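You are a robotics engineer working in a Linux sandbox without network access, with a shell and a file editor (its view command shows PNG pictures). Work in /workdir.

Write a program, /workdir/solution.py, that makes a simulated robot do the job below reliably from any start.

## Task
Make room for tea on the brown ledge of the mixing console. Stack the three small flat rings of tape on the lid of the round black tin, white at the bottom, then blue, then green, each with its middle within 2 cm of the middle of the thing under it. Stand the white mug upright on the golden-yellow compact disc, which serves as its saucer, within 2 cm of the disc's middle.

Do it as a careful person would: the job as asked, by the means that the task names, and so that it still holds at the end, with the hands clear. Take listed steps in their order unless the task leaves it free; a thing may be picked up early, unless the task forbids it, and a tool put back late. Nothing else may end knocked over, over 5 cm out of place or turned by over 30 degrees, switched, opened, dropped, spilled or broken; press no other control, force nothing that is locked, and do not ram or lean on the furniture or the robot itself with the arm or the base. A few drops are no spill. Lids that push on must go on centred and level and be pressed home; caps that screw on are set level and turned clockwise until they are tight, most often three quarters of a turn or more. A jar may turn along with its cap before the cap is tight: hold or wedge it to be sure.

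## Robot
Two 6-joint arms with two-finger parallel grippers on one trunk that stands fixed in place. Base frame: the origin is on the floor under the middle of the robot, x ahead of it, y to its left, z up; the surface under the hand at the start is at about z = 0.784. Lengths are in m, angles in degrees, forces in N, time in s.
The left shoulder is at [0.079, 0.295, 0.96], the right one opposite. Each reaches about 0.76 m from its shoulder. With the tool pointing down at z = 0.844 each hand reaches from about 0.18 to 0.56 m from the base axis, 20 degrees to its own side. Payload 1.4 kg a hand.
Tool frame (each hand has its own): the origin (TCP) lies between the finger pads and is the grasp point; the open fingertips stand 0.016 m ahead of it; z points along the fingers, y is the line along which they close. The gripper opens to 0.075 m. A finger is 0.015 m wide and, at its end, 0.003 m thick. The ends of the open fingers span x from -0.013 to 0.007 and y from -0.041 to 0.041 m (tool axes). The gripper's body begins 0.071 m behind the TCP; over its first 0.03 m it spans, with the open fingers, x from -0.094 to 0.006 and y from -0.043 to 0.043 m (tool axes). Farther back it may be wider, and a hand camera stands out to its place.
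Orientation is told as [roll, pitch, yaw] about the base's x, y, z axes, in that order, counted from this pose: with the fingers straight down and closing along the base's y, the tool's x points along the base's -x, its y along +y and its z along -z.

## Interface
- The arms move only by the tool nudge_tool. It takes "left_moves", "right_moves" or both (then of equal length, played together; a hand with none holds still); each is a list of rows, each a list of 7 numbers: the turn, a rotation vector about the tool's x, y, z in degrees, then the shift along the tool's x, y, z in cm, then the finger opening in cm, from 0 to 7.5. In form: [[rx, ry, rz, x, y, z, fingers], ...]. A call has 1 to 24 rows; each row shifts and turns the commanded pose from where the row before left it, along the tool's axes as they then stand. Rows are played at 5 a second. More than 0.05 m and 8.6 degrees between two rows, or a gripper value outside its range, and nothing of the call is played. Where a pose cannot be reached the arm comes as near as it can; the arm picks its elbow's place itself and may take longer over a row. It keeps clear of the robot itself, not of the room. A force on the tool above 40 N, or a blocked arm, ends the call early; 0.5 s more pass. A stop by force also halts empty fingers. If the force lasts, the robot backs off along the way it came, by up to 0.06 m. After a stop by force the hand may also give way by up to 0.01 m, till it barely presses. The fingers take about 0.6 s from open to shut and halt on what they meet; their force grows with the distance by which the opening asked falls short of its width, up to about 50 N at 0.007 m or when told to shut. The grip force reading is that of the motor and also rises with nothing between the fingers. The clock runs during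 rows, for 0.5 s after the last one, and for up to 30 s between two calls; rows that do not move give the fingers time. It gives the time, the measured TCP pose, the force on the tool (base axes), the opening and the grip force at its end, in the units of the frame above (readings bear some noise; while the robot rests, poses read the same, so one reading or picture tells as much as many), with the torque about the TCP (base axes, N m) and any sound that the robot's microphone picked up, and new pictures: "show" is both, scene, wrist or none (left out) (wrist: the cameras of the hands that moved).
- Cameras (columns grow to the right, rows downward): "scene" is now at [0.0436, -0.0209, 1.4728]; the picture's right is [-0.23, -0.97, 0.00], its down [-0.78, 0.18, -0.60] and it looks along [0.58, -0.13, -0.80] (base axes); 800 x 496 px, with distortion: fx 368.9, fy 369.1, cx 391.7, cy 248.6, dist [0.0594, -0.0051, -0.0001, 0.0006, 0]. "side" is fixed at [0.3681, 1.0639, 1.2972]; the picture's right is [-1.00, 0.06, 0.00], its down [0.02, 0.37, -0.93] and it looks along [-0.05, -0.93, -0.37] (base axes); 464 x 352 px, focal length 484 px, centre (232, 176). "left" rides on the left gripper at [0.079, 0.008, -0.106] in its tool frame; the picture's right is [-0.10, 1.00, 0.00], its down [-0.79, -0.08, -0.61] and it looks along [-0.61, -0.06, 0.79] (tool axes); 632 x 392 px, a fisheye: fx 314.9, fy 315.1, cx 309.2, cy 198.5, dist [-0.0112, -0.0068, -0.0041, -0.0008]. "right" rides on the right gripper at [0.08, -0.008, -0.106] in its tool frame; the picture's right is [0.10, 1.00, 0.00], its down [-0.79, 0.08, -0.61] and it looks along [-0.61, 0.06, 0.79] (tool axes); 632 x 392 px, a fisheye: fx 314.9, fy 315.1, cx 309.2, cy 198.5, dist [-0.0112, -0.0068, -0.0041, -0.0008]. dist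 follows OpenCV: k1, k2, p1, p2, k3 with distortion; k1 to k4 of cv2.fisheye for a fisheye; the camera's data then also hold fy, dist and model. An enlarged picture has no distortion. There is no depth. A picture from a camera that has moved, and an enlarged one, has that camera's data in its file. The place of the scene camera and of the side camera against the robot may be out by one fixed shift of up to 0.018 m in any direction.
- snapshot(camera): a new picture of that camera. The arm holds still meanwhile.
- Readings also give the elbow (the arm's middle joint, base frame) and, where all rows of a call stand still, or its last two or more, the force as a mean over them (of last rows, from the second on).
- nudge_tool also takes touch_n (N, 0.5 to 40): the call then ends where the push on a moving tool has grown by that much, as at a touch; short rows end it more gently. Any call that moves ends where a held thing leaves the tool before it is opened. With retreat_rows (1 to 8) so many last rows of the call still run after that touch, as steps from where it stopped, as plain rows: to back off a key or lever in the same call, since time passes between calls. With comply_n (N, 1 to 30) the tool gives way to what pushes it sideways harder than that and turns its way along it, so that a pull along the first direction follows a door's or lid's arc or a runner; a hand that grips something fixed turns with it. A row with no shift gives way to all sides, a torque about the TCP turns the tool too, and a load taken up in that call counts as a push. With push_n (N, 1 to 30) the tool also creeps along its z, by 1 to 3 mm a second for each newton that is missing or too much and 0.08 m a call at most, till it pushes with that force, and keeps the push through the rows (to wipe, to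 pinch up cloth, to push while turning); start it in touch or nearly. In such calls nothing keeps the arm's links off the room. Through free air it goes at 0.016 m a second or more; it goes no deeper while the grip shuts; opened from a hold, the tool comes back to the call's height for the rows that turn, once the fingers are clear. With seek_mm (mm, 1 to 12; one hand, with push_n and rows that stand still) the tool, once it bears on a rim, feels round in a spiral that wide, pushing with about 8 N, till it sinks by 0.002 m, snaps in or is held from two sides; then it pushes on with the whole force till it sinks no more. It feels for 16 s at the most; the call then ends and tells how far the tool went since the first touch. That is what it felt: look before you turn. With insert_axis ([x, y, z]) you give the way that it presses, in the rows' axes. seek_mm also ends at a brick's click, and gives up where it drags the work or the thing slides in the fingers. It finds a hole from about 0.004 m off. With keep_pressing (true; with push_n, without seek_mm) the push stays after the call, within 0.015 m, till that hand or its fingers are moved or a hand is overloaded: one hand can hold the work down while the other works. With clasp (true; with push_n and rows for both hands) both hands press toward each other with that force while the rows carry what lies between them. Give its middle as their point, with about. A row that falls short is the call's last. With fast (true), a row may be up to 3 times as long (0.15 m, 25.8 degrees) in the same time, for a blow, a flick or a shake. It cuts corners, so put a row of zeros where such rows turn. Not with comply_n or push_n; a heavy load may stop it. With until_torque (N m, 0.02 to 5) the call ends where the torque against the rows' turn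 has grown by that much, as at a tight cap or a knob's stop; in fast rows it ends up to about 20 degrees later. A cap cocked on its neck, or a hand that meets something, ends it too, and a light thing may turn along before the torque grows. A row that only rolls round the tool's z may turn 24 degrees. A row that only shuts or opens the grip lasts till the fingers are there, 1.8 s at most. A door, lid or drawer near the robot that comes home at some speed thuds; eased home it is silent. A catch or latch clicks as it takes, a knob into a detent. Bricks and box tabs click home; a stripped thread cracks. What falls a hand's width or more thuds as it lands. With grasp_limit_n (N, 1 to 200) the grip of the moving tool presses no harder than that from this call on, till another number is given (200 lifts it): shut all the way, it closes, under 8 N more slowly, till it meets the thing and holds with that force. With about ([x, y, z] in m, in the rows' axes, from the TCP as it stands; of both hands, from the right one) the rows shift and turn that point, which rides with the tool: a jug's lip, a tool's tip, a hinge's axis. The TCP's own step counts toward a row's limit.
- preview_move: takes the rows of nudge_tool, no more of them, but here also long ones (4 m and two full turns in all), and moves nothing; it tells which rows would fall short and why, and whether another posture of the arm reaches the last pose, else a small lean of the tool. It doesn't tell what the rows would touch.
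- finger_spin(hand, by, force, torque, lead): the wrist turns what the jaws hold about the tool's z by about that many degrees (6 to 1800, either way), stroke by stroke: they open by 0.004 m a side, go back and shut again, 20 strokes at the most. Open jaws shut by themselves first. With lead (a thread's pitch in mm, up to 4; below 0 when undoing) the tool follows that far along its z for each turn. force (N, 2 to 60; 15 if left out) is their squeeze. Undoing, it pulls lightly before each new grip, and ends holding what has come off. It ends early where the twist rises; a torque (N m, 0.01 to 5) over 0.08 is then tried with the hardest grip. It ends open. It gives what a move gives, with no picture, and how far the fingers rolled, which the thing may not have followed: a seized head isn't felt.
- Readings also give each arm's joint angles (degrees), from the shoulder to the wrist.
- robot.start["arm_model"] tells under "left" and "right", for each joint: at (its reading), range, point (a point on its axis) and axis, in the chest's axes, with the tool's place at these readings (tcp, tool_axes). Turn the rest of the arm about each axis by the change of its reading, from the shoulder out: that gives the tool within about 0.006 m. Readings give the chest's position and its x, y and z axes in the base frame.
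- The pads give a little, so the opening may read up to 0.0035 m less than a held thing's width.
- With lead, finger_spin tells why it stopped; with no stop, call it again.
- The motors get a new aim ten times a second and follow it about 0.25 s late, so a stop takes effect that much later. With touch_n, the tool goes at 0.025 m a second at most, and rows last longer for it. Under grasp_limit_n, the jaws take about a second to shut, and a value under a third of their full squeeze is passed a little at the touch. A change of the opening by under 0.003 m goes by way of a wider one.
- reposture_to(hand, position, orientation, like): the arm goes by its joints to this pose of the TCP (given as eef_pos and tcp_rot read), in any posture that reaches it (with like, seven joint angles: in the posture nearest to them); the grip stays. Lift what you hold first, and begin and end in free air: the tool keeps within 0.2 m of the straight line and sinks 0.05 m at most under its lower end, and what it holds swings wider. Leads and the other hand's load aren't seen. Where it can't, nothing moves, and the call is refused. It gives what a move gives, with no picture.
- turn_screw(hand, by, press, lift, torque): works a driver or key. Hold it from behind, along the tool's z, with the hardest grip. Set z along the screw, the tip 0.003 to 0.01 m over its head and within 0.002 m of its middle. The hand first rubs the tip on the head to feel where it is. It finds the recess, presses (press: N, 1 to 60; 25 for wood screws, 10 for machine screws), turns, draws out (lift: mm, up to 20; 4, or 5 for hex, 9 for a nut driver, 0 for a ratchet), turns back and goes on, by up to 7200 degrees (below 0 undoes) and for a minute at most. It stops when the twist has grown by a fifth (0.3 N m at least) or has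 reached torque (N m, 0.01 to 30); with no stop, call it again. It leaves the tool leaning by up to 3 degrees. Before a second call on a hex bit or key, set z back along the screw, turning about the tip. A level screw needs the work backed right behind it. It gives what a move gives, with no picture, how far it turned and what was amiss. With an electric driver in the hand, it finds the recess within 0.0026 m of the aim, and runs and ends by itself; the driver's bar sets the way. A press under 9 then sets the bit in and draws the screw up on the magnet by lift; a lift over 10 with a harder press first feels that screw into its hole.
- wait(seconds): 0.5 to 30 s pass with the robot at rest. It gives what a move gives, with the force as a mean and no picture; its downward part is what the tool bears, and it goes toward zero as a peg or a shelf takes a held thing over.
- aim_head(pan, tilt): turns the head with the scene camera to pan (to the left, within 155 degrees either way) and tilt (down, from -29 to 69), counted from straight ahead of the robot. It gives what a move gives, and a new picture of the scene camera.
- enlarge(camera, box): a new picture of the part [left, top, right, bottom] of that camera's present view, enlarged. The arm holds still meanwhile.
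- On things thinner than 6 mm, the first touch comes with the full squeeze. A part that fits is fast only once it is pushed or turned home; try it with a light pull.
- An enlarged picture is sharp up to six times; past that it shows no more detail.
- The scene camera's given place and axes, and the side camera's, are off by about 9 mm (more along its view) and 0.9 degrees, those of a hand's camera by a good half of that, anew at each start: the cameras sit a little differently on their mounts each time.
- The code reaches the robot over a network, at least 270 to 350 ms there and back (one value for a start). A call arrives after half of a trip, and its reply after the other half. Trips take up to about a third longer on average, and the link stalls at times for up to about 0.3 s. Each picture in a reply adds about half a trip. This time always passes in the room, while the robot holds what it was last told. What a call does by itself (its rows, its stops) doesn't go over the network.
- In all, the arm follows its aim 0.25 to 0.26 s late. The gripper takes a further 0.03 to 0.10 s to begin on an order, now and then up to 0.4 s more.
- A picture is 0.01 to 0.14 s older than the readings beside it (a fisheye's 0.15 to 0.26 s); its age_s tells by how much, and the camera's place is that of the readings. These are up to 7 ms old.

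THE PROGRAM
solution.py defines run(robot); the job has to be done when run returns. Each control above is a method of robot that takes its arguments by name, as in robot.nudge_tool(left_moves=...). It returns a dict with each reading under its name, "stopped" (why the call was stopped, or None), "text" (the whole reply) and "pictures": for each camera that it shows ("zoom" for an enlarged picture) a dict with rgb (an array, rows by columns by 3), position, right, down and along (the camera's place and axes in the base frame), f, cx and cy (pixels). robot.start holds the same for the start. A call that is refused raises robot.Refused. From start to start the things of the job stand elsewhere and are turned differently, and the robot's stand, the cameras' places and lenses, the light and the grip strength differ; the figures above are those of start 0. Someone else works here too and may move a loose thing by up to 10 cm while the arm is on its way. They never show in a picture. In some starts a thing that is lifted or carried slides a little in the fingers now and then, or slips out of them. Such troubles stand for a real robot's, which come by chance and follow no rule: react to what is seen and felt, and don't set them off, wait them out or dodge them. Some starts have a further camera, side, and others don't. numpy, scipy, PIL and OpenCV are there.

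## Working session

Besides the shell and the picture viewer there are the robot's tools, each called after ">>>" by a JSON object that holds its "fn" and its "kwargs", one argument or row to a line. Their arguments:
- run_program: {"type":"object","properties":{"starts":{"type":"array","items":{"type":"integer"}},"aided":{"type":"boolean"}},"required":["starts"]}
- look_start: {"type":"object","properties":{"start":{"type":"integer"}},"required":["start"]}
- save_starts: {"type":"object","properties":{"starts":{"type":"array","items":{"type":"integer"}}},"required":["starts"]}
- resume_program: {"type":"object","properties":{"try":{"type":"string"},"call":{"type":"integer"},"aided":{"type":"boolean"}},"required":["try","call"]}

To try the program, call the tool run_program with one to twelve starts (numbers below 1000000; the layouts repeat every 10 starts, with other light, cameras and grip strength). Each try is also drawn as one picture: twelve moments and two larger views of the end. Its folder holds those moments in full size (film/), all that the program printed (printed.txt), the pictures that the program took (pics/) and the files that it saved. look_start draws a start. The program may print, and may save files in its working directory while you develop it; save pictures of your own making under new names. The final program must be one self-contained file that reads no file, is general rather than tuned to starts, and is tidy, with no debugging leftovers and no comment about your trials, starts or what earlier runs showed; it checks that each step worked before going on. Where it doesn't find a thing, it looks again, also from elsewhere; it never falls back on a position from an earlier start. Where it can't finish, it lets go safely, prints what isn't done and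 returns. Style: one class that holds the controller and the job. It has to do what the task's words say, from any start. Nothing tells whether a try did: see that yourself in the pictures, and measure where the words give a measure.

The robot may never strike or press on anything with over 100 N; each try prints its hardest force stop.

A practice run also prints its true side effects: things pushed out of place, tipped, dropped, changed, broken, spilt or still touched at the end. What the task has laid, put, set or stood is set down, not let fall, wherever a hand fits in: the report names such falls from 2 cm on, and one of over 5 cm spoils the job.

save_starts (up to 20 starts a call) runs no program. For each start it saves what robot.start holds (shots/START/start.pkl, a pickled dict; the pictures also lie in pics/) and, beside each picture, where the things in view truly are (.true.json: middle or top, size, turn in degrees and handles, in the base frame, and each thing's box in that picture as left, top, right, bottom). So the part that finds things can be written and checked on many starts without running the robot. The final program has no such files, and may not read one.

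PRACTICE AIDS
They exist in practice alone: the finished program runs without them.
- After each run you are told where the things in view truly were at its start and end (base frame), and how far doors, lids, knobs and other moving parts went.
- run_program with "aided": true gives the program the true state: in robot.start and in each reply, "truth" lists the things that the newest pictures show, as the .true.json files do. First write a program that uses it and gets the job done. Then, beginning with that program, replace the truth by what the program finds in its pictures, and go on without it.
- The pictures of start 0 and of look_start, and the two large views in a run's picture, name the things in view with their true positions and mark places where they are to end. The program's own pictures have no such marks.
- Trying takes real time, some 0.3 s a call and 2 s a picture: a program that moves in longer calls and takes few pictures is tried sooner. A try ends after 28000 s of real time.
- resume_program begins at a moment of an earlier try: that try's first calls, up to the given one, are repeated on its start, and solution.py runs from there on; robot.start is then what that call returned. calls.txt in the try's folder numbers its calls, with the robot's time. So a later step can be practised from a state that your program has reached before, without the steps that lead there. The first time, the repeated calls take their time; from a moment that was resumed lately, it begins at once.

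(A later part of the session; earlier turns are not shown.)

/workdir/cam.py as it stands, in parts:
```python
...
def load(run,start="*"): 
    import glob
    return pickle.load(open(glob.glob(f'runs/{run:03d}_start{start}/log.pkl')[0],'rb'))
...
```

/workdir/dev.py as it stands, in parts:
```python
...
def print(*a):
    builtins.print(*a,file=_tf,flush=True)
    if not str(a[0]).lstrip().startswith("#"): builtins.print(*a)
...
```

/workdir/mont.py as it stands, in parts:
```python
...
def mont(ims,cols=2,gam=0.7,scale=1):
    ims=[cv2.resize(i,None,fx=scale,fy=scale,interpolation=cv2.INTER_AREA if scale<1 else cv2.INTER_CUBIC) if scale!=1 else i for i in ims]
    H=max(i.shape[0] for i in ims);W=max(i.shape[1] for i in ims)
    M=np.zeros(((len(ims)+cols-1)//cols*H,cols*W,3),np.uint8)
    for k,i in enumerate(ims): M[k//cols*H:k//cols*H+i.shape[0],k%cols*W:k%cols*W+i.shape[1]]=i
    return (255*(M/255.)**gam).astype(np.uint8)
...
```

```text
truly, at the start (base frame, m): splicing tape middle [0.461, 0.235, 0.789], turned -158.0 degrees; drum damper tin middle [0.455, 0.095, 0.802], turned -90.0 degrees; splicing tape middle [0.327, 0.191, 0.789], turned -123.0 degrees; splicing tape middle [0.332, 0.052, 0.789], turned -127.0 degrees; mug middle [0.329, -0.075, 0.833], turned -90.0 degrees; blank disc middle [0.421, -0.155, 0.787], turned -90.0 degrees; shift button middle [0.31, 0.334, 0.789], slid to -0.0 (shut 0.0, open 0.002); volume controller cut button middle [0.541, 0.289, 0.828], slid to -0.0 (shut 0.0, open 0.002); volume controller trim knob middle [0.581, 0.289, 0.841], turned to 162.0 degrees (shut 0.0, open 270.0); volume controller middle [0.574, 0.289, 0.818], turned -90.0 degrees; trackpad middle [0.382, 0.422, 0.79], turned -91.0 degrees;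 equaliser bass a gain knob middle [0.643, 0.181, 0.836], turned to 135.0 degrees (shut 0.0, open 270.0); equaliser sub a gain knob middle [0.643, 0.222, 0.836], turned to 135.0 degrees (shut 0.0, open 270.0); equaliser mid a gain knob middle [0.643, 0.14, 0.836], turned to 135.0 degrees (shut 0.0, open 270.0); loop button middle [0.519, 0.424, 0.794], slid to -0.0 (shut 0.0, open 0.002); equaliser presence a gain knob middle [0.643, 0.099, 0.836], turned to 135.0 degrees (shut 0.0, open 270.0)
truly, at the end (base frame, m): splicing tape middle [0.456, 0.093, 0.821], turned 175.0 degrees; drum damper tin middle [0.455, 0.095, 0.802], turned -90.0 degrees; splicing tape middle [0.456, 0.093, 0.828], turned -128.0 degrees; splicing tape middle [0.456, 0.095, 0.835], turned -64.0 degrees; mug middle [0.419, -0.16, 0.835], turned -112.0 degrees; blank disc middle [0.421, -0.155, 0.787], turned -90.0 degrees; shift button middle [0.31, 0.334, 0.789], slid to -0.0 (shut 0.0, open 0.002); number pad key middle [0.336, 0.512, 0.791], slid to -0.0 (shut 0.0, open 0.002); number pad key middle [0.336, 0.53, 0.791], slid to -0.0 (shut 0.0, open 0.002); number pad key middle [0.355, 0.512, 0.791], slid to -0.0 (shut 0.0, open 0.002); trackpad middle [0.382, 0.422, 0.79], turned -91.0 degrees; number pad key middle [0.336, 0.549, 0.791], slid to -0.0 (shut 0.0, open 0.002); number pad key middle [0.355, 0.53, 0.791], slid to -0.0 (shut 0.0, open 0.002); number pad key middle [0.374, 0.512, 0.791], slid to -0.0 (shut 0.0, open 0.002); number pad key middle [0.336, 0.568, 0.791], slid to -0.0 (shut 0.0, open 0.002); number pad key middle [0.355, 0.549, 0.791], slid to -0.0 (shut 0.0, open 0.002)
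truly, parts that move: shift button slides from 0 (shut) to 2 (open) mm: -0 at the start, -0 to -0 on the way, -0 at the end; volume controller cut button slides from 0 (shut) to 2 (open) mm: -0 at the start, -0 to -0 on the way, -0 at the end; volume controller trim knob turns from 0 (shut) to 270 (open) degrees: 162 at the start, 162 to 162 on the way, 162 at the end; equaliser bass a gain knob turns from 0 (shut) to 270 (open) degrees: 135 at the start, 135 to 135 on the way, 135 at the end; equaliser sub a gain knob turns from 0 (shut) to 270 (open) degrees: 135 at the start, 135 to 135 on the way, 135 at the end; equaliser mid a gain knob turns from 0 (shut) to 270 (open) degrees: 135 at the start, 135 to 135 on the way, 135 at the end; loop button slides from 0 (shut) to 2 (open) mm: -0 at the start, -0 to -0 on the way, -0 at the end; equaliser presence a gain knob turns from 0 (shut) to 270 (open) degrees: 135 at the start, 135 to 135 on the way, 135 at the end
Done: the rings are stacked on the tin and the mug stands on the disc.

start 8707: the program ran to its end; ended at 240 s after 124 calls; force stops 0; side effects: none; picture: runs/023_start8707/film.png
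truly, at the start (base frame, m): splicing tape middle [0.445, 0.202, 0.789], turned -149.0 degrees; drum damper tin middle [0.505, -0.018, 0.802], turned -144.0 degrees; splicing tape middle [0.421, 0.108, 0.789], turned 63.0 degrees; splicing tape middle [0.368, 0.002, 0.789], turned -27.0 degrees; mug middle [0.394, -0.126, 0.833], turned -90.0 degrees; blank disc middle [0.44, -0.249, 0.787], turned -90.0 degrees; number pad key middle [0.386, 0.462, 0.791], slid to -0.0 (shut 0.0, open 0.002); number pad key middle [0.386, 0.48, 0.791], slid to -0.0 (shut 0.0, open 0.002); number pad key middle [0.386, 0.499, 0.791], slid to -0.0 (shut 0.0, open 0.002); number pad key middle [0.405, 0.462, 0.791], slid to -0.0 (shut 0.0, open 0.002); number pad key middle [0.386, 0.518, 0.791], slid to -0.0 (shut 0.0, open 0.002); number pad key middle [0.405, 0.48, 0.791], slid to -0.0 (shut 0.0, open 0.002); number pad key middle [0.405, 0.499, 0.791], slid to -0.0 (shut 0.0, open 0.002); east key middle [0.386, 0.544, 0.791], slid to -0.0 (shut 0.0, open 0.002); number pad key middle [0.405, 0.518, 0.791], slid to -0.0 (shut 0.0, open 0.002); number pad key middle [0.424, 0.462, 0.791], slid to -0.0 (shut 0.0, open 0.002)
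truly, at the end (base frame, m): splicing tape middle [0.506, -0.021, 0.821], turned -170.0 degrees; drum damper tin middle [0.505, -0.019, 0.802], turned -144.0 degrees; splicing tape middle [0.509, -0.025, 0.828], turned 56.0 degrees; splicing tape middle [0.507, -0.021, 0.835], turned -9.0 degrees; mug middle [0.443, -0.257, 0.835], turned -112.0 degrees; blank disc middle [0.44, -0.249, 0.787], turned -90.0 degrees; number pad key middle [0.386, 0.462, 0.791], slid to -0.0 (shut 0.0, open 0.002); number pad key middle [0.386, 0.48, 0.791], slid to -0.0 (shut 0.0, open 0.002); number pad key middle [0.386, 0.499, 0.791], slid to -0.0 (shut 0.0, open 0.002); number pad key middle [0.405, 0.462, 0.791], slid to -0.0 (shut 0.0, open 0.002); number pad key middle [0.386, 0.518, 0.791], slid to -0.0 (shut 0.0, open 0.002); number pad key middle [0.405, 0.48, 0.791], slid to -0.0 (shut 0.0, open 0.002); shift button middle [0.36, 0.284, 0.789], slid to -0.0 (shut 0.0, open 0.002); number pad key middle [0.405, 0.499, 0.791], slid to -0.0 (shut 0.0, open 0.002); east key middle [0.386, 0.544, 0.791], slid to -0.0 (shut 0.0, open 0.002); number pad key middle [0.405, 0.518, 0.791], slid to -0.0 (shut 0.0, open 0.002)
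truly, parts that move: number pad key slides from 0 (shut) to 2 (open) mm: -0 at the start, -0 to -0 on the way, -0 at the end; east key slides from 0 (shut) to 2 (open) mm: -0 at the start, -0 to -0 on the way, -0 at the end; shift button slides from 0 (shut) to 2 (open) mm: -0 at the start, -0 to -0 on the way, -0 at the end; volume controller cut button slides from 0 (shut) to 2 (open) mm: -0 at the start, -0 to -0 on the way, -0 at the end; talkback button slides from 0 (shut) to 2 (open) mm: -0 at the start, -0 to -0 on the way, -0 at the end; mono button slides from 0 (shut) to 2 (open) mm: -0 at the start, -0 to -0 on the way, -0 at the end; volume controller trim knob turns from 0 (shut) to 270 (open) degrees: 162 at the start, 162 to 162 on the way, 162 at the end; dim button slides from 0 (shut) to 2 (open) mm: -0 at the start, -0 to -0 on the way, -0 at the end
Done: the rings are stacked on the tin and the mug stands on the disc.

start 8818: the program ran to its end; ended at 267 s after 132 calls; force stops 0; side effects: none; picture: runs/023_start8818/film.png
truly, at the start (base frame, m): splicing tape middle [0.497, 0.261, 0.789], turned -163.0 degrees; drum damper tin middle [0.504, 0.095, 0.802], turned -90.0 degrees; splicing tape middle [0.42, 0.222, 0.789], turned -167.0 degrees; splicing tape middle [0.39, 0.089, 0.789], turned -96.0 degrees; mug middle [0.447, -0.113, 0.833], turned -90.0 degrees; blank disc middle [0.406, -0.216, 0.787], turned 114.0 degrees; number pad key middle [0.386, 0.512, 0.791], slid to -0.0 (shut 0.0, open 0.002); number pad key middle [0.386, 0.53, 0.791], slid to -0.0 (shut 0.0, open 0.002); number pad key middle [0.386, 0.549, 0.791], slid to -0.0 (shut 0.0, open 0.002); number pad key middle [0.405,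 0.512, 0.791], slid to -0.0 (shut 0.0, open 0.002); number pad key middle [0.386, 0.568, 0.791], slid to -0.0 (shut 0.0, open 0.002); number pad key middle [0.405, 0.53, 0.791], slid to -0.0 (shut 0.0, open 0.002); number pad key middle [0.405, 0.549, 0.791], slid to -0.0 (shut 0.0, open 0.002); number pad key middle [0.424, 0.512, 0.791], slid to -0.0 (shut 0.0, open 0.002); east key middle [0.386, 0.594, 0.791], slid to -0.0 (shut 0.0, open 0.002); number pad key middle [0.405, 0.568, 0.791], slid to -0.0 (shut 0.0, open 0.002)
truly, at the end (base frame, m): splicing tape middle [0.505, 0.095, 0.821], turned 168.0 degrees; drum damper tin middle [0.503, 0.095, 0.802], turned -90.0 degrees; splicing tape middle [0.504, 0.094, 0.828], turned -178.0 degrees; splicing tape middle [0.505, 0.094, 0.835], turned -101.0 degrees; mug middle [0.405, -0.219, 0.835], turned -107.0 degrees; blank disc middle [0.406, -0.216, 0.787], turned 114.0 degrees; shift button middle [0.36, 0.334, 0.789], slid to -0.0 (shut 0.0, open 0.002); number pad key middle [0.386, 0.512, 0.791], slid to -0.0 (shut 0.0, open 0.002); number pad key middle [0.386, 0.53, 0.791], slid to -0.0 (shut 0.0, open 0.002); number pad key middle [0.405, 0.512, 0.791], slid to -0.0 (shut 0.0, open 0.002); number pad key middle [0.386, 0.549, 0.791], slid to -0.0 (shut 0.0, open 0.002); number pad key middle [0.405, 0.53, 0.791], slid to -0.0 (shut 0.0, open 0.002); trackpad middle [0.432, 0.422, 0.79], turned -91.0 degrees; number pad key middle [0.386, 0.568, 0.791], slid to -0.0 (shut 0.0, open 0.002); number pad key middle [0.424, 0.512, 0.791], slid to -0.0 (shut 0.0, open 0.002); number pad key middle [0.405, 0.549, 0.791], slid to -0.0 (shut 0.0, open 0.002)
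truly, parts that move: number pad key slides from 0 (shut) to 2 (open) mm: -0 at the start, -0 to -0 on the way, -0 at the end; east key slides from 0 (shut) to 2 (open) mm: -0 at the start, -0 to -0 on the way, -0 at the end; shift button slides from 0 (shut) to 2 (open) mm: -0 at the start, -0 to -0 on the way, -0 at the end; volume controller cut button slides from 0 (shut) to 2 (open) mm: -0 at the start, -0 to -0 on the way, -0 at the end; talkback button slides from 0 (shut) to 2 (open) mm: -0 at the start, -0 to -0 on the way, -0 at the end; volume controller trim knob turns from 0 (shut) to 270 (open) degrees: 162 at the start, 162 to 162 on the way, 162 at the end; mono button slides from 0 (shut) to 2 (open) mm: -0 at the start, -0 to -0 on the way, -0 at the end; dim button slides from 0 (shut) to 2 (open) mm: -0 at the start, -0 to -0 on the way, -0 at the end
Trouble: the green ring is no longer where it was.
Done: the rings are stacked on the tin and the mug stands on the disc.

start 8929: the program ran to its end; ended at 273 s after 137 calls; force stops 0; side effects: none; picture: runs/023_start8929/film.png
truly, at the start (base frame, m): splicing tape middle [0.525, 0.224, 0.789], turned 150.0 degrees; drum damper tin middle [0.532, 0.09, 0.801], turned 15.0 degrees; splicing tape middle [0.411, 0.189, 0.79], turned 172.0 degrees; splicing tape middle [0.427, 0.054, 0.789], turned 177.0 degrees; mug middle [0.43, -0.052, 0.833], turned -90.0 degrees; blank disc middle [0.47, -0.183, 0.787], turned 87.0 degrees; number pad key middle [0.436, 0.48, 0.791], slid to -0.0 (shut 0.0, open 0.002); number pad key middle [0.436, 0.499, 0.791], slid to -0.0 (shut 0.0, open 0.002); number pad key middle [0.436, 0.462, 0.791], slid to -0.0 (shut 0.0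, open 0.002); number pad key middle [0.436, 0.518, 0.791], slid to -0.0 (shut 0.0, open 0.002); east key middle [0.436, 0.544, 0.791], slid to -0.0 (shut 0.0, open 0.002); south key middle [0.436, 0.563, 0.791], slid to -0.0 (shut 0.0, open 0.002); number pad key middle [0.455, 0.48, 0.791], slid to -0.0 (shut 0.0, open 0.002); number pad key middle [0.455, 0.499, 0.791], slid to -0.0 (shut 0.0, open 0.002); number pad key middle [0.455, 0.462, 0.791], slid to -0.0 (shut 0.0, open 0.002); number pad key middle [0.455, 0.518, 0.791], slid to -0.0 (shut 0.0, open 0.002)
truly, at the end (base frame, m): splicing tape middle [0.532, 0.088, 0.819], turned 139.0 degrees; drum damper tin middle [0.532, 0.09, 0.801], turned 15.0 degrees; splicing tape middle [0.535, 0.088, 0.826], turned 146.0 degrees; splicing tape middle [0.535, 0.089, 0.833], turned -139.0 degrees; mug middle [0.471, -0.192, 0.835], turned -113.0 degrees; blank disc middle [0.47, -0.183, 0.787], turned 87.0 degrees; number pad key middle [0.436, 0.462, 0.791], slid to -0.0 (shut 0.0, open 0.002); number pad key middle [0.436, 0.48, 0.791], slid to -0.0 (shut 0.0, open 0.002); number pad key middle [0.436, 0.499, 0.791], slid to -0.0 (shut 0.0, open 0.002); number pad key middle [0.436, 0.518, 0.791], slid to -0.0 (shut 0.0, open 0.002); number pad key middle [0.455, 0.462, 0.791], slid to -0.0 (shut 0.0, open 0.002); number pad key middle [0.455, 0.48, 0.791], slid to -0.0 (shut 0.0, open 0.002); east key middle [0.436, 0.544, 0.791], slid to -0.0 (shut 0.0, open 0.002); shift button middle [0.41, 0.284, 0.789], slid to -0.0 (shut 0.0, open 0.002); number pad key middle [0.455, 0.499, 0.791], slid to -0.0 (shut 0.0, open 0.002); number pad key middle [0.455, 0.518, 0.791], slid to -0.0 (shut 0.0, open 0.002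)
truly, parts that move: number pad key slides from 0 (shut) to 2 (open) mm: -0 at the start, -0 to -0 on the way, -0 at the end; east key slides from 0 (shut) to 2 (open) mm: -0 at the start, -0 to -0 on the way, -0 at the end; south key slides from 0 (shut) to 2 (open) mm: -0 at the start, -0 to -0 on the way, -0 at the end; shift button slides from 0 (shut) to 2 (open) mm: -0 at the start, -0 to -0 on the way, -0 at the end; volume controller cut button slides from 0 (shut) to 2 (open) mm: -0 at the start, -0 to -0 on the way, -0 at the end; talkback button slides from 0 (shut) to 2 (open) mm: -0 at the start, -0 to -0 on the way, -0 at the end; mono button slides from 0 (shut) to 2 (open) mm: -0 at the start, -0 to -0 on the way, -0 at the end; volume controller trim knob turns from 0 (shut) to 270 (open) degrees: 162 at the start, 162 to 162 on the way, 162 at the end
Trouble: the white ring is no longer where it was.
Done: the rings are stacked on the tin and the mug stands on the disc.

start 9031: the program ran to its end; ended at 344 s after 168 calls; force stops 0; side effects: none; picture: runs/023_start9031/film.png
truly, at the start (base frame, m): splicing tape middle [0.395, 0.127, 0.789], turned 119.0 degrees; drum damper tin middle [0.424, -0.079, 0.801], turned 90.0 degrees; splicing tape middle [0.349, 0.031, 0.789], turned 19.0 degrees; splicing tape middle [0.317, -0.094, 0.789], turned 11.0 degrees; mug middle [0.433, -0.198, 0.833], turned -90.0 degrees; blank disc middle [0.39, -0.309, 0.787], turned -90.0 degrees; number pad key middle [0.336, 0.412, 0.791], slid to -0.0 (shut 0.0, open 0.002); number pad key middle [0.336, 0.43, 0.791], slid to -0.0 (shut 0.0, open 0.002); number pad key middle [0.336, 0.449, 0.791], slid to -0.0 (shut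 0.0, open 0.002); number pad key middle [0.355, 0.412, 0.791], slid to -0.0 (shut 0.0, open 0.002); number pad key middle [0.355, 0.43, 0.791], slid to -0.0 (shut 0.0, open 0.002); number pad key middle [0.336, 0.468, 0.791], slid to -0.0 (shut 0.0, open 0.002); number pad key middle [0.355, 0.449, 0.791], slid to -0.0 (shut 0.0, open 0.002); number pad key middle [0.374, 0.412, 0.791], slid to -0.0 (shut 0.0, open 0.002); number pad key middle [0.374, 0.43, 0.791], slid to -0.0 (shut 0.0, open 0.002); number pad key middle [0.355, 0.468, 0.791], slid to -0.0 (shut 0.0, open 0.002)
truly, at the end (base frame, m): splicing tape middle [0.422, -0.075, 0.819], turned 81.0 degrees; drum damper tin middle [0.422, -0.073, 0.801], turned 90.0 degrees; splicing tape middle [0.423, -0.077, 0.826], turned 6.0 degrees; splicing tape middle [0.423, -0.074, 0.833], turned -38.0 degrees; mug middle [0.39, -0.316, 0.835], turned -87.0 degrees; blank disc middle [0.39, -0.309, 0.787], turned -90.0 degrees; number pad key middle [0.336, 0.43, 0.791], slid to -0.0 (shut 0.0, open 0.002); number pad key middle [0.336, 0.412, 0.791], slid to -0.0 (shut 0.0, open 0.002); number pad key middle [0.336, 0.449, 0.791], slid to -0.0 (shut 0.0, open 0.002); number pad key middle [0.336, 0.468, 0.791], slid to -0.0 (shut 0.0, open 0.002); number pad key middle [0.355, 0.43, 0.791], slid to -0.0 (shut 0.0, open 0.002); number pad key middle [0.355, 0.412, 0.791], slid to -0.0 (shut 0.0, open 0.002); east key middle [0.336, 0.494, 0.791], slid to -0.0 (shut 0.0, open 0.002); number pad key middle [0.355, 0.449, 0.791], slid to -0.0 (shut 0.0, open 0.002); number pad key middle [0.355, 0.468, 0.791], slid to -0.0 (shut 0.0, open 0.002); south key middle [0.336, 0.513, 0.791], slid to -0.0 (shut 0.0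, open 0.002)
truly, parts that move: number pad key slides from 0 (shut) to 2 (open) mm: -0 at the start, -0 to -0 on the way, -0 at the end; east key slides from 0 (shut) to 2 (open) mm: -0 at the start, -0 to -0 on the way, -0 at the end; south key slides from 0 (shut) to 2 (open) mm: -0 at the start, -0 to -0 on the way, -0 at the end; shift button slides from 0 (shut) to 2 (open) mm: -0 at the start, -0 to -0 on the way, -0 at the end; volume controller cut button slides from 0 (shut) to 2 (open) mm: -0 at the start, -0 to -0 on the way, -0 at the end; talkback button slides from 0 (shut) to 2 (open) mm: -0 at the start, -0 to -0 on the way, -0 at the end; mono button slides from 0 (shut) to 2 (open) mm: -0 at the start, -0 to -0 on the way, -0 at the end; volume controller trim knob turns from 0 (shut) to 270 (open) degrees: 162 at the start, 162 to 162 on the way, 162 at the end
Trouble: things round the white ring may have been moved.
Trouble: things round the green ring may have been moved.
Done: the rings are stacked on the tin and the mug stands on the disc.

start 9147: the program ran to its end; ended at 267 s after 134 calls; force stops 0; side effects: none; picture: runs/023_start9147/film.png
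truly, at the start (base frame, m): splicing tape middle [0.445, 0.202, 0.789], turned -149.0 degrees; drum damper tin middle [0.505, -0.018, 0.802], turned -144.0 degrees; splicing tape middle [0.421, 0.108, 0.789], turned 63.0 degrees; splicing tape middle [0.368, 0.002, 0.789], turned -27.0 degrees; mug middle [0.394, -0.126, 0.833], turned -90.0 degrees; blank disc middle [0.44, -0.249, 0.787], turned -90.0 degrees; number pad key middle [0.386, 0.462, 0.791], slid to -0.0 (shut 0.0, open 0.002); number pad key middle [0.386, 0.48, 0.791], slid to -0.0 (shut 0.0, open 0.002); number pad key middle [0.386, 0.499, 0.791], slid to -0.0 (shut 0.0, open 0.002); number pad key middle [0.386, 0.518, 0.791], slid to -0.0 (shut 0.0, open 0.002); number pad key middle [0.405, 0.462, 0.791], slid to -0.0 (shut 0.0, open 0.002); number pad key middle [0.405, 0.48, 0.791], slid to -0.0 (shut 0.0, open 0.002); number pad key middle [0.405, 0.499, 0.791], slid to -0.0 (shut 0.0, open 0.002); east key middle [0.386, 0.544, 0.791], slid to -0.0 (shut 0.0, open 0.002); number pad key middle [0.405, 0.518, 0.791], slid to -0.0 (shut 0.0, open 0.002); number pad key middle [0.424, 0.462, 0.791], slid to -0.0 (shut 0.0, open 0.002)
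truly, at the end (base frame, m): splicing tape middle [0.506, -0.019, 0.821], turned -180.0 degrees; drum damper tin middle [0.505, -0.018, 0.802], turned -144.0 degrees; splicing tape middle [0.506, -0.021, 0.828], turned 55.0 degrees; splicing tape middle [0.505, -0.017, 0.835], turned -11.0 degrees; mug middle [0.441, -0.257, 0.835], turned -116.0 degrees; blank disc middle [0.44, -0.249, 0.787], turned -90.0 degrees; number pad key middle [0.386, 0.462, 0.791], slid to -0.0 (shut 0.0, open 0.002); number pad key middle [0.386, 0.48, 0.791], slid to -0.0 (shut 0.0, open 0.002); number pad key middle [0.386, 0.499, 0.791], slid to -0.0 (shut 0.0, open 0.002); number pad key middle [0.405, 0.462, 0.791], slid to -0.0 (shut 0.0, open 0.002); number pad key middle [0.386, 0.518, 0.791], slid to -0.0 (shut 0.0, open 0.002); number pad key middle [0.405, 0.48, 0.791], slid to -0.0 (shut 0.0, open 0.002); shift button middle [0.36, 0.284, 0.789], slid to -0.0 (shut 0.0, open 0.002); number pad key middle [0.405, 0.499, 0.791], slid to -0.0 (shut 0.0, open 0.002); east key middle [0.386, 0.544, 0.791], slid to -0.0 (shut 0.0, open 0.002); number pad key middle [0.405, 0.518, 0.791], slid to -0.0 (shut 0.0, open 0.002)
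truly, parts that move: number pad key slides from 0 (shut) to 2 (open) mm: -0 at the start, -0 to -0 on the way, -0 at the end; east key slides from 0 (shut) to 2 (open) mm: -0 at the start, -0 to -0 on the way, -0 at the end; shift button slides from 0 (shut) to 2 (open) mm: -0 at the start, -0 to -0 on the way, -0 at the end; volume controller cut button slides from 0 (shut) to 2 (open) mm: -0 at the start, -0 to -0 on the way, -0 at the end; talkback button slides from 0 (shut) to 2 (open) mm: -0 at the start, -0 to -0 on the way, -0 at the end; mono button slides from 0 (shut) to 2 (open) mm: -0 at the start, -0 to -0 on the way, -0 at the end; volume controller trim knob turns from 0 (shut) to 270 (open) degrees: 162 at the start, 162 to 162 on the way, 162 at the end; dim button slides from 0 (shut) to 2 (open) mm: -0 at the start, -0 to -0 on the way, -0 at the end
Trouble: the white ring is no longer where it was.
Done: the rings are stacked on the tin and the mug stands on the disc.
```

```bash
cd /workdir && cmp solution.py main_v9.py && echo same; wc -l solution.py; ls -d runs/023_* ; ls runs/023_start9031 runs/023_start9031/pics | head -80; cat mont.py
```

```text
same
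1110 solution.py
runs/023_start8020
runs/023_start8141
runs/023_start8252
runs/023_start8363
runs/023_start8474
runs/023_start8585
runs/023_start8696
runs/023_start8707
runs/023_start8818
runs/023_start8929
runs/023_start9031
runs/023_start9147
runs/023_start9031:
calls.txt
film
film.png
pics
printed.txt
solution.py

runs/023_start9031/pics:
000_left.json
000_left.png
000_right.json
000_right.png
000_scene.json
000_scene.png
000_side.json
000_side.png
005_scene.json
005_scene.png
006_zoom.json
006_zoom.png
009_zoom.json
009_zoom.png
010_left.json
010_left.png
014_zoom.json
014_zoom.png
017_zoom.json
017_zoom.png
019_zoom.json
019_zoom.png
025_zoom.json
025_zoom.png
029_zoom.json
029_zoom.png
033_zoom.json
033_zoom.png
036_zoom.json
036_zoom.png
042_zoom.json
042_zoom.png
050_zoom.json
050_zoom.png
053_zoom.json
053_zoom.png
054_left.json
054_left.png
056_zoom.json
056_zoom.png
063_zoom.json
063_zoom.png
067_zoom.json
067_zoom.png
071_zoom.json
071_zoom.png
073_zoom.json
073_zoom.png
080_zoom.json
080_zoom.png
088_zoom.json
088_zoom.png
091_zoom.json
091_zoom.png
092_left.json
092_left.png
096_zoom.json
096_zoom.png
099_zoom.json
099_zoom.png
101_zoom.json
101_zoom.png
107_zoom.json
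107_zoom.png
110_zoom.json
110_zoom.png
114_zoom.json
114_zoom.png
116_zoom.json
116_zoom.png
122_zoom.json
import sys,numpy as np,cv2
def mont(ims,cols=2,gam=0.7,scale=1):
    ims=[cv2.resize(i,None,fx=scale,fy=scale,interpolation=cv2.INTER_AREA if scale<1 else cv2.INTER_CUBIC) if scale!=1 else i for i in ims]
    H=max(i.shape[0] for i in ims);W=max(i.shape[1] for i in ims)
    M=np.zeros(((len(ims)+cols-1)//cols*H,cols*W,3),np.uint8)
    for k,i in enumerate(ims): M[k//cols*H:k//cols*H+i.shape[0],k%cols*W:k%cols*W+i.shape[1]]=i
    return (255*(M/255.)**gam).astype(np.uint8)
if __name__=='__main__':
    cols=int(sys.argv[1]);scale=float(sys.argv[2])
    cv2.imwrite('pics/m.png',mont([cv2.imread(f) for f in sys.argv[3:]],cols,scale=scale))
```

```bash
cd /workdir && for d in runs/023_*; do echo "== $d"; cat $d/printed.txt; done
```

```text
== runs/023_start8020
Done: the rings are stacked on the tin and the mug stands on the disc.
== runs/023_start8141
Trouble: things round the white ring may have been moved.
Done: the rings are stacked on the tin and the mug stands on the disc.
== runs/023_start8252
Trouble: things round the mug may have been moved.
Done: the rings are stacked on the tin and the mug stands on the disc.
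== runs/023_start8363
Trouble: the green ring is no longer where it was.
Done: the rings are stacked on the tin and the mug stands on the disc.
== runs/023_start8474
Done: the rings are stacked on the tin and the mug stands on the disc.
== runs/023_start8585
Trouble: the green ring is no longer where it was.
Done: the rings are stacked on the tin and the mug stands on the disc.
== runs/023_start8696
Done: the rings are stacked on the tin and the mug stands on the disc.
== runs/023_start8707
Done: the rings are stacked on the tin and the mug stands on the disc.
== runs/023_start8818
Trouble: the green ring is no longer where it was.
Done: the rings are stacked on the tin and the mug stands on the disc.
== runs/023_start8929
Trouble: the white ring is no longer where it was.
Done: the rings are stacked on the tin and the mug stands on the disc.
== runs/023_start9031
Trouble: things round the white ring may have been moved.
Trouble: things round the green ring may have been moved.
Done: the rings are stacked on the tin and the mug stands on the disc.
== runs/023_start9147
Trouble: the white ring is no longer where it was.
Done: the rings are stacked on the tin and the mug stands on the disc.
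```

```bash
cd /workdir && fs=""; for d in runs/023_*; do f=$(ls $d/pics/*_zoom.png | tail -1); fs="$fs $f"; done; echo $fs; python mont.py 3 0.7 $fs; python -c "
import cv2;print(cv2.imread('pics/m.png').shape)"; ls runs/023_start9031/film; cut -c1-110 runs/023_start9031/calls.txt | tail -90
```

```text
runs/023_start8020/pics/153_zoom.png runs/023_start8141/pics/157_zoom.png runs/023_start8252/pics/162_zoom.png runs/023_start8363/pics/165_zoom.png runs/023_start8474/pics/154_zoom.png runs/023_start8585/pics/162_zoom.png runs/023_start8696/pics/153_zoom.png runs/023_start8707/pics/152_zoom.png runs/023_start8818/pics/161_zoom.png runs/023_start8929/pics/167_zoom.png runs/023_start9031/pics/201_zoom.png runs/023_start9147/pics/162_zoom.png
(1396, 1680, 3)
00_0s.png
01_22s.png
02_44s.png
03_71s.png
04_96s.png
05_114s.png
06_135s.png
07_167s.png
08_197s.png
09_247s.png
10_296s.png
11_344s.png
79 181.6 s enlarge
80 183.6 s nudge_tool
81 185.2 s nudge_tool
82 187.3 s nudge_tool
83 188.7 s nudge_tool
84 189.1 s enlarge
85 192.0 s nudge_tool
86 193.9 s nudge_tool
87 194.3 s enlarge
88 197.3 s nudge_tool
89 200.4 s nudge_tool
90 200.8 s enlarge
91 203.2 s nudge_tool
92 203.5 s enlarge
93 205.5 s nudge_tool
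94 207.2 s nudge_tool
95 209.2 s nudge_tool
96 210.7 s nudge_tool
97 211.1 s enlarge
98 213.4 s nudge_tool
99 215.4 s nudge_tool
100 217.1 s nudge_tool
101 220.4 s nudge_tool
102 225.0 s nudge_tool
103 225.3 s enlarge
104 233.6 s nudge_tool
105 235.6 s nudge_tool
106 236.0 s enlarge
107 237.6 s snapshot
108 241.0 s nudge_tool
109 241.3 s enlarge
110 243.5 s nudge_tool
111 245.3 s nudge_tool
112 246.9 s nudge_tool
113 247.3 s enlarge
114 249.4 s nudge_tool
115 251.7 s nudge_tool
116 252.1 s enlarge
117 254.8 s nudge_tool
118 257.7 s nudge_tool
119 258.0 s enlarge
120 259.1 s snapshot
121 261.8 s nudge_tool
122 263.2 s nudge_tool
123 263.5 s enlarge
124 265.7 s nudge_tool
125 266.0 s enlarge
126 268.8 s nudge_tool
127 270.4 s nudge_tool
128 272.1 s nudge_tool
129 274.1 s nudge_tool
130 275.6 s nudge_tool
131 275.9 s enlarge
132 278.2 s nudge_tool
133 280.3 s nudge_tool
134 281.8 s nudge_tool
135 284.0 s nudge_tool
136 287.5 s nudge_tool
137 287.9 s enlarge
138 296.3 s nudge_tool
139 298.3 s nudge_tool
140 298.6 s enlarge
141 299.6 s snapshot
142 303.0 s nudge_tool
143 303.4 s enlarge
144 305.3 s nudge_tool
145 307.1 s nudge_tool
146 308.8 s nudge_tool
147 309.1 s enlarge
148 311.0 s nudge_tool
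149 313.2 s nudge_tool
150 313.6 s enlarge
151 316.0 s nudge_tool
152 317.8 s nudge_tool
153 318.1 s enlarge
154 320.4 s nudge_tool
155 320.8 s enlarge
156 323.4 s nudge_tool
157 325.0 s nudge_tool
158 326.6 s nudge_tool
159 328.1 s nudge_tool
160 329.9 s nudge_tool
161 331.3 s nudge_tool
162 331.7 s enlarge
163 334.2 s nudge_tool
164 336.2 s nudge_tool
165 337.9 s nudge_tool
166 340.1 s nudge_tool
167 343.6 s nudge_tool
168 343.9 s enlarge
```

View /workdir/pics/m.png

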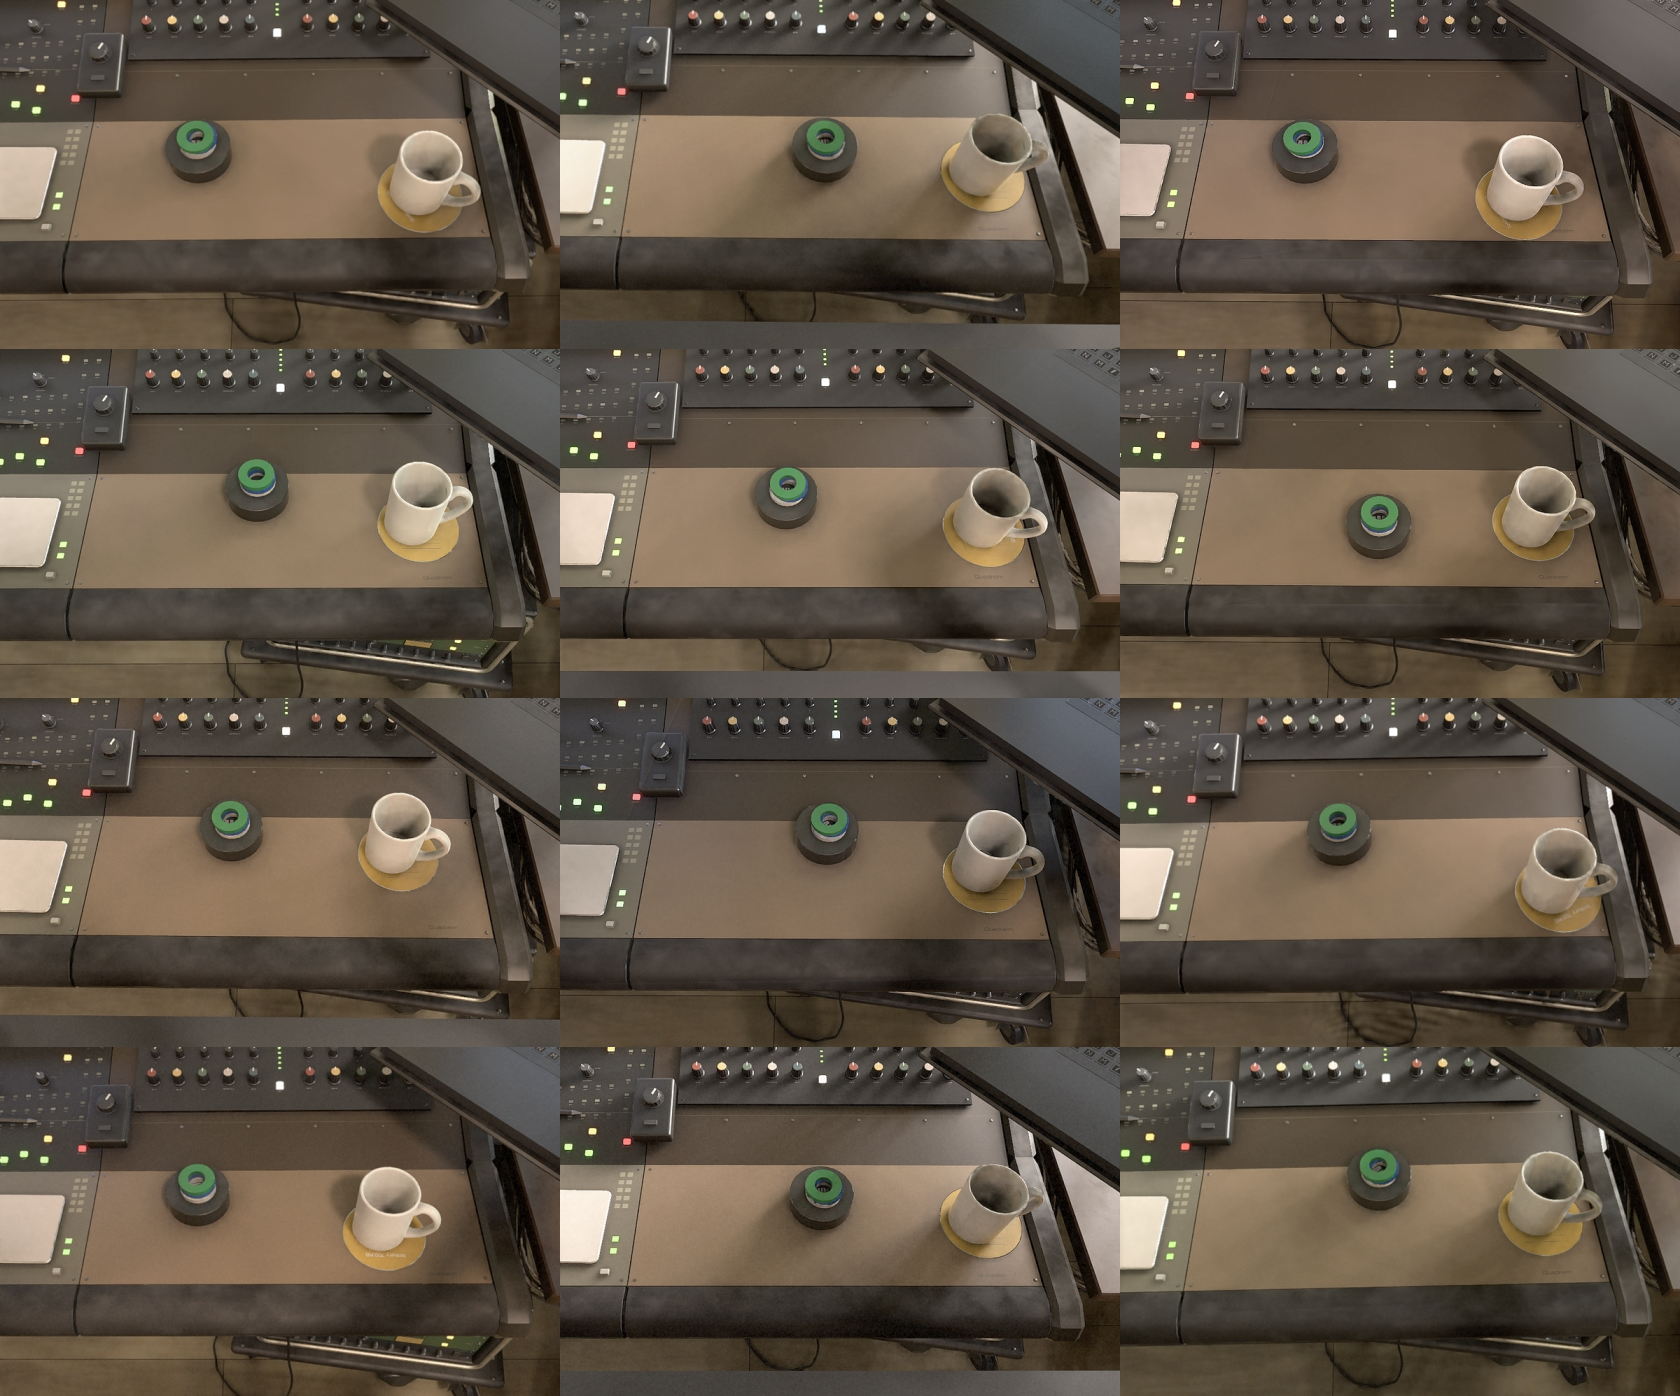

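```bash
cd /workdir && ls runs/023_start9031/pics/*.png | xargs -n1 basename | tr '\n' ' '; python - <<'E'
import json,glob,cv2
from mont import mont
fs=sorted(glob.glob('runs/023_start9031/pics/*_zoom.png'))
sel=[]
for f in fs:
    j=json.load(open(f[:-4]+'.json'))
    if j['position'][2]>1.35: sel.append(f)
print(sel)
cv2.imwrite('pics/m.png',mont([cv2.imread(f) for f in sel],3,scale=0.7))
E
```

```text
000_left.png 000_right.png 000_scene.png 000_side.png 005_scene.png 006_zoom.png 009_zoom.png 010_left.png 014_zoom.png 017_zoom.png 019_zoom.png 025_zoom.png 029_zoom.png 033_zoom.png 036_zoom.png 042_zoom.png 050_zoom.png 053_zoom.png 054_left.png 056_zoom.png 063_zoom.png 067_zoom.png 071_zoom.png 073_zoom.png 080_zoom.png 088_zoom.png 091_zoom.png 092_left.png 096_zoom.png 099_zoom.png 101_zoom.png 107_zoom.png 110_zoom.png 114_zoom.png 116_zoom.png 122_zoom.png 129_zoom.png 133_zoom.png 134_right.png 136_zoom.png 141_zoom.png 144_zoom.png 147_zoom.png 148_right.png 152_zoom.png 154_zoom.png 161_zoom.png 167_zoom.png 171_zoom.png 172_right.png 174_zoom.png 178_zoom.png 182_zoom.png 185_zoom.png 187_zoom.png 195_zoom.png 201_zoom.png ['runs/023_start9031/pics/006_zoom.png', 'runs/023_start9031/pics/014_zoom.png', 'runs/023_start9031/pics/050_zoom.png', 'runs/023_start9031/pics/088_zoom.png', 'runs/023_start9031/pics/096_zoom.png', 'runs/023_start9031/pics/129_zoom.png', 'runs/023_start9031/pics/167_zoom.png', 'runs/023_start9031/pics/201_zoom.png']
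```

View /workdir/pics/m.png

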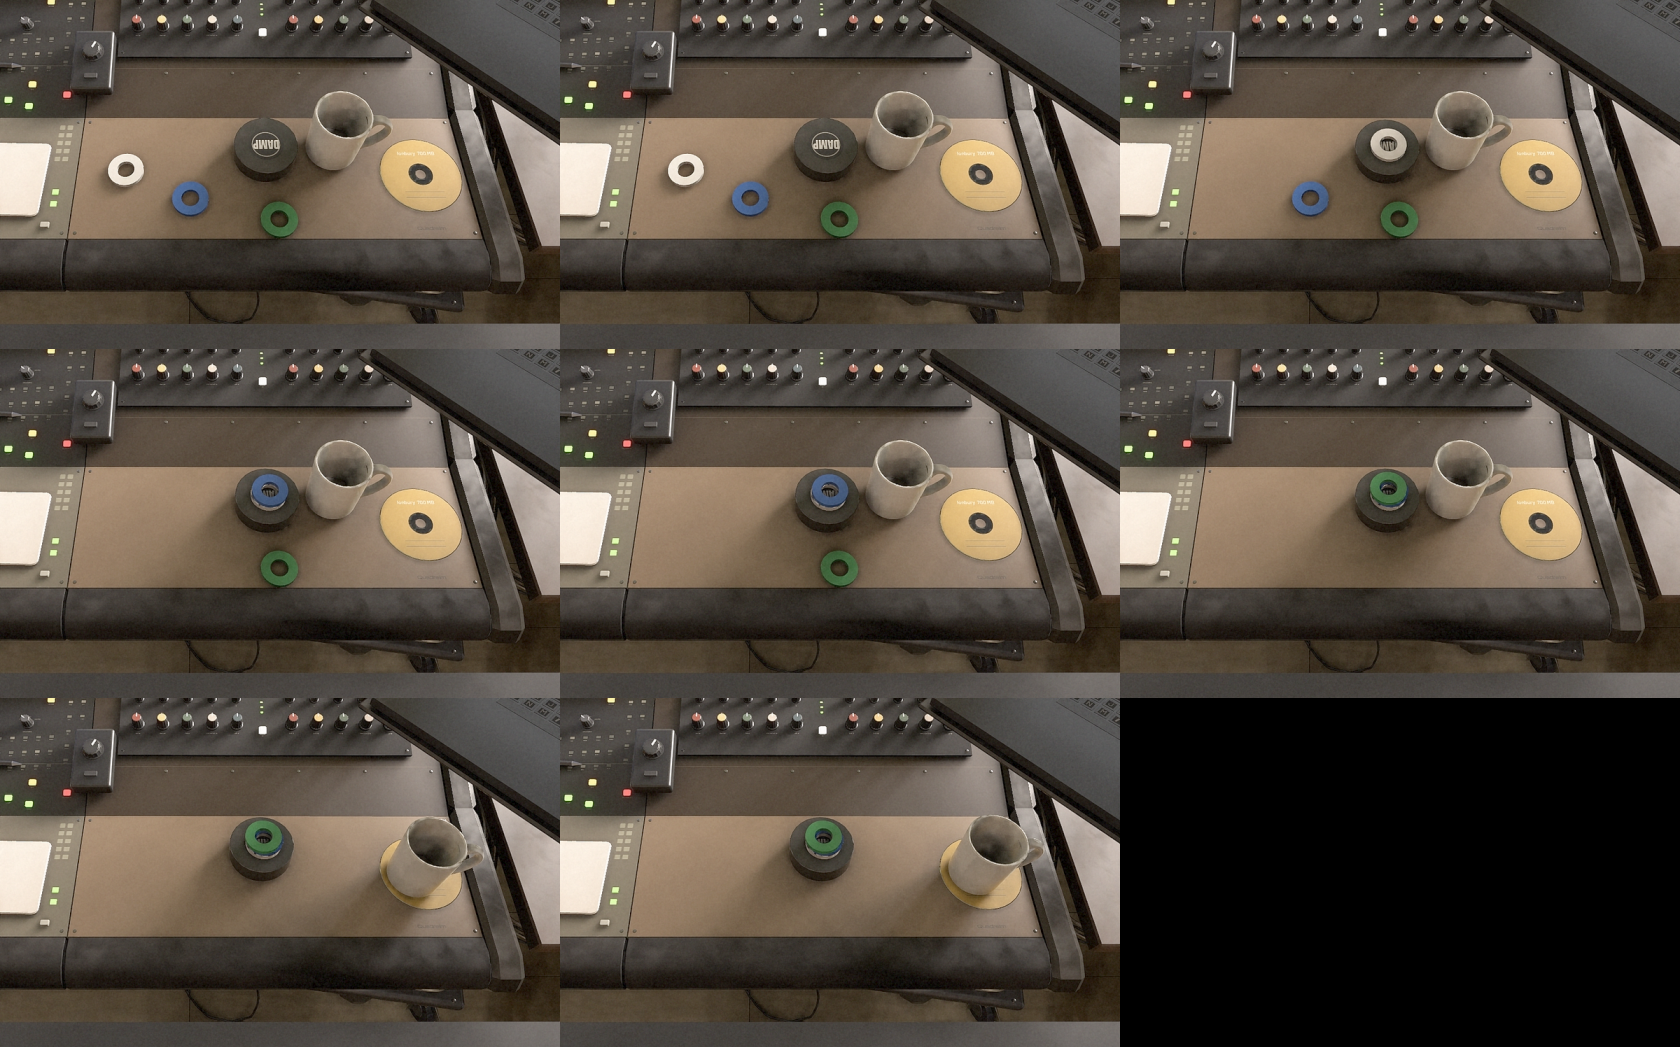

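```bash
cd /workdir && python -m py_compile solution.py && cmp solution.py runs/023_start9031/solution.py && echo "same as tried"; grep -nE "^class |^def |^import |^from " solution.py; grep -niE "truth|open\(|imwrite|pickle|debug|trial|start ?[0-9]|np\.load|np\.save" solution.py
```

```text
same as tried
8:from copy import copy
9:from itertools import product
10:from types import SimpleNamespace
12:import cv2
13:import numpy as np
14:from scipy.ndimage import maximum_filter
15:from scipy.spatial.transform import Rotation
80:def turn(vector):
85:def turn_of(matrix):
89:def orientation(roll, pitch, yaw):
95:def heading(degrees):
99:def bearing(vector):
103:def flat_distance(a, b):
107:def uprighting(axis):
113:def circle(radius, height, count):
120:def polyline(corners, counts):
130:def joined(parts):
134:def kind_of(name):
138:def label(name):
142:def body(name):
147:def handle_points(degrees, aside=0.0):
153:class TeaLedge:
1109:def run(robot):
```

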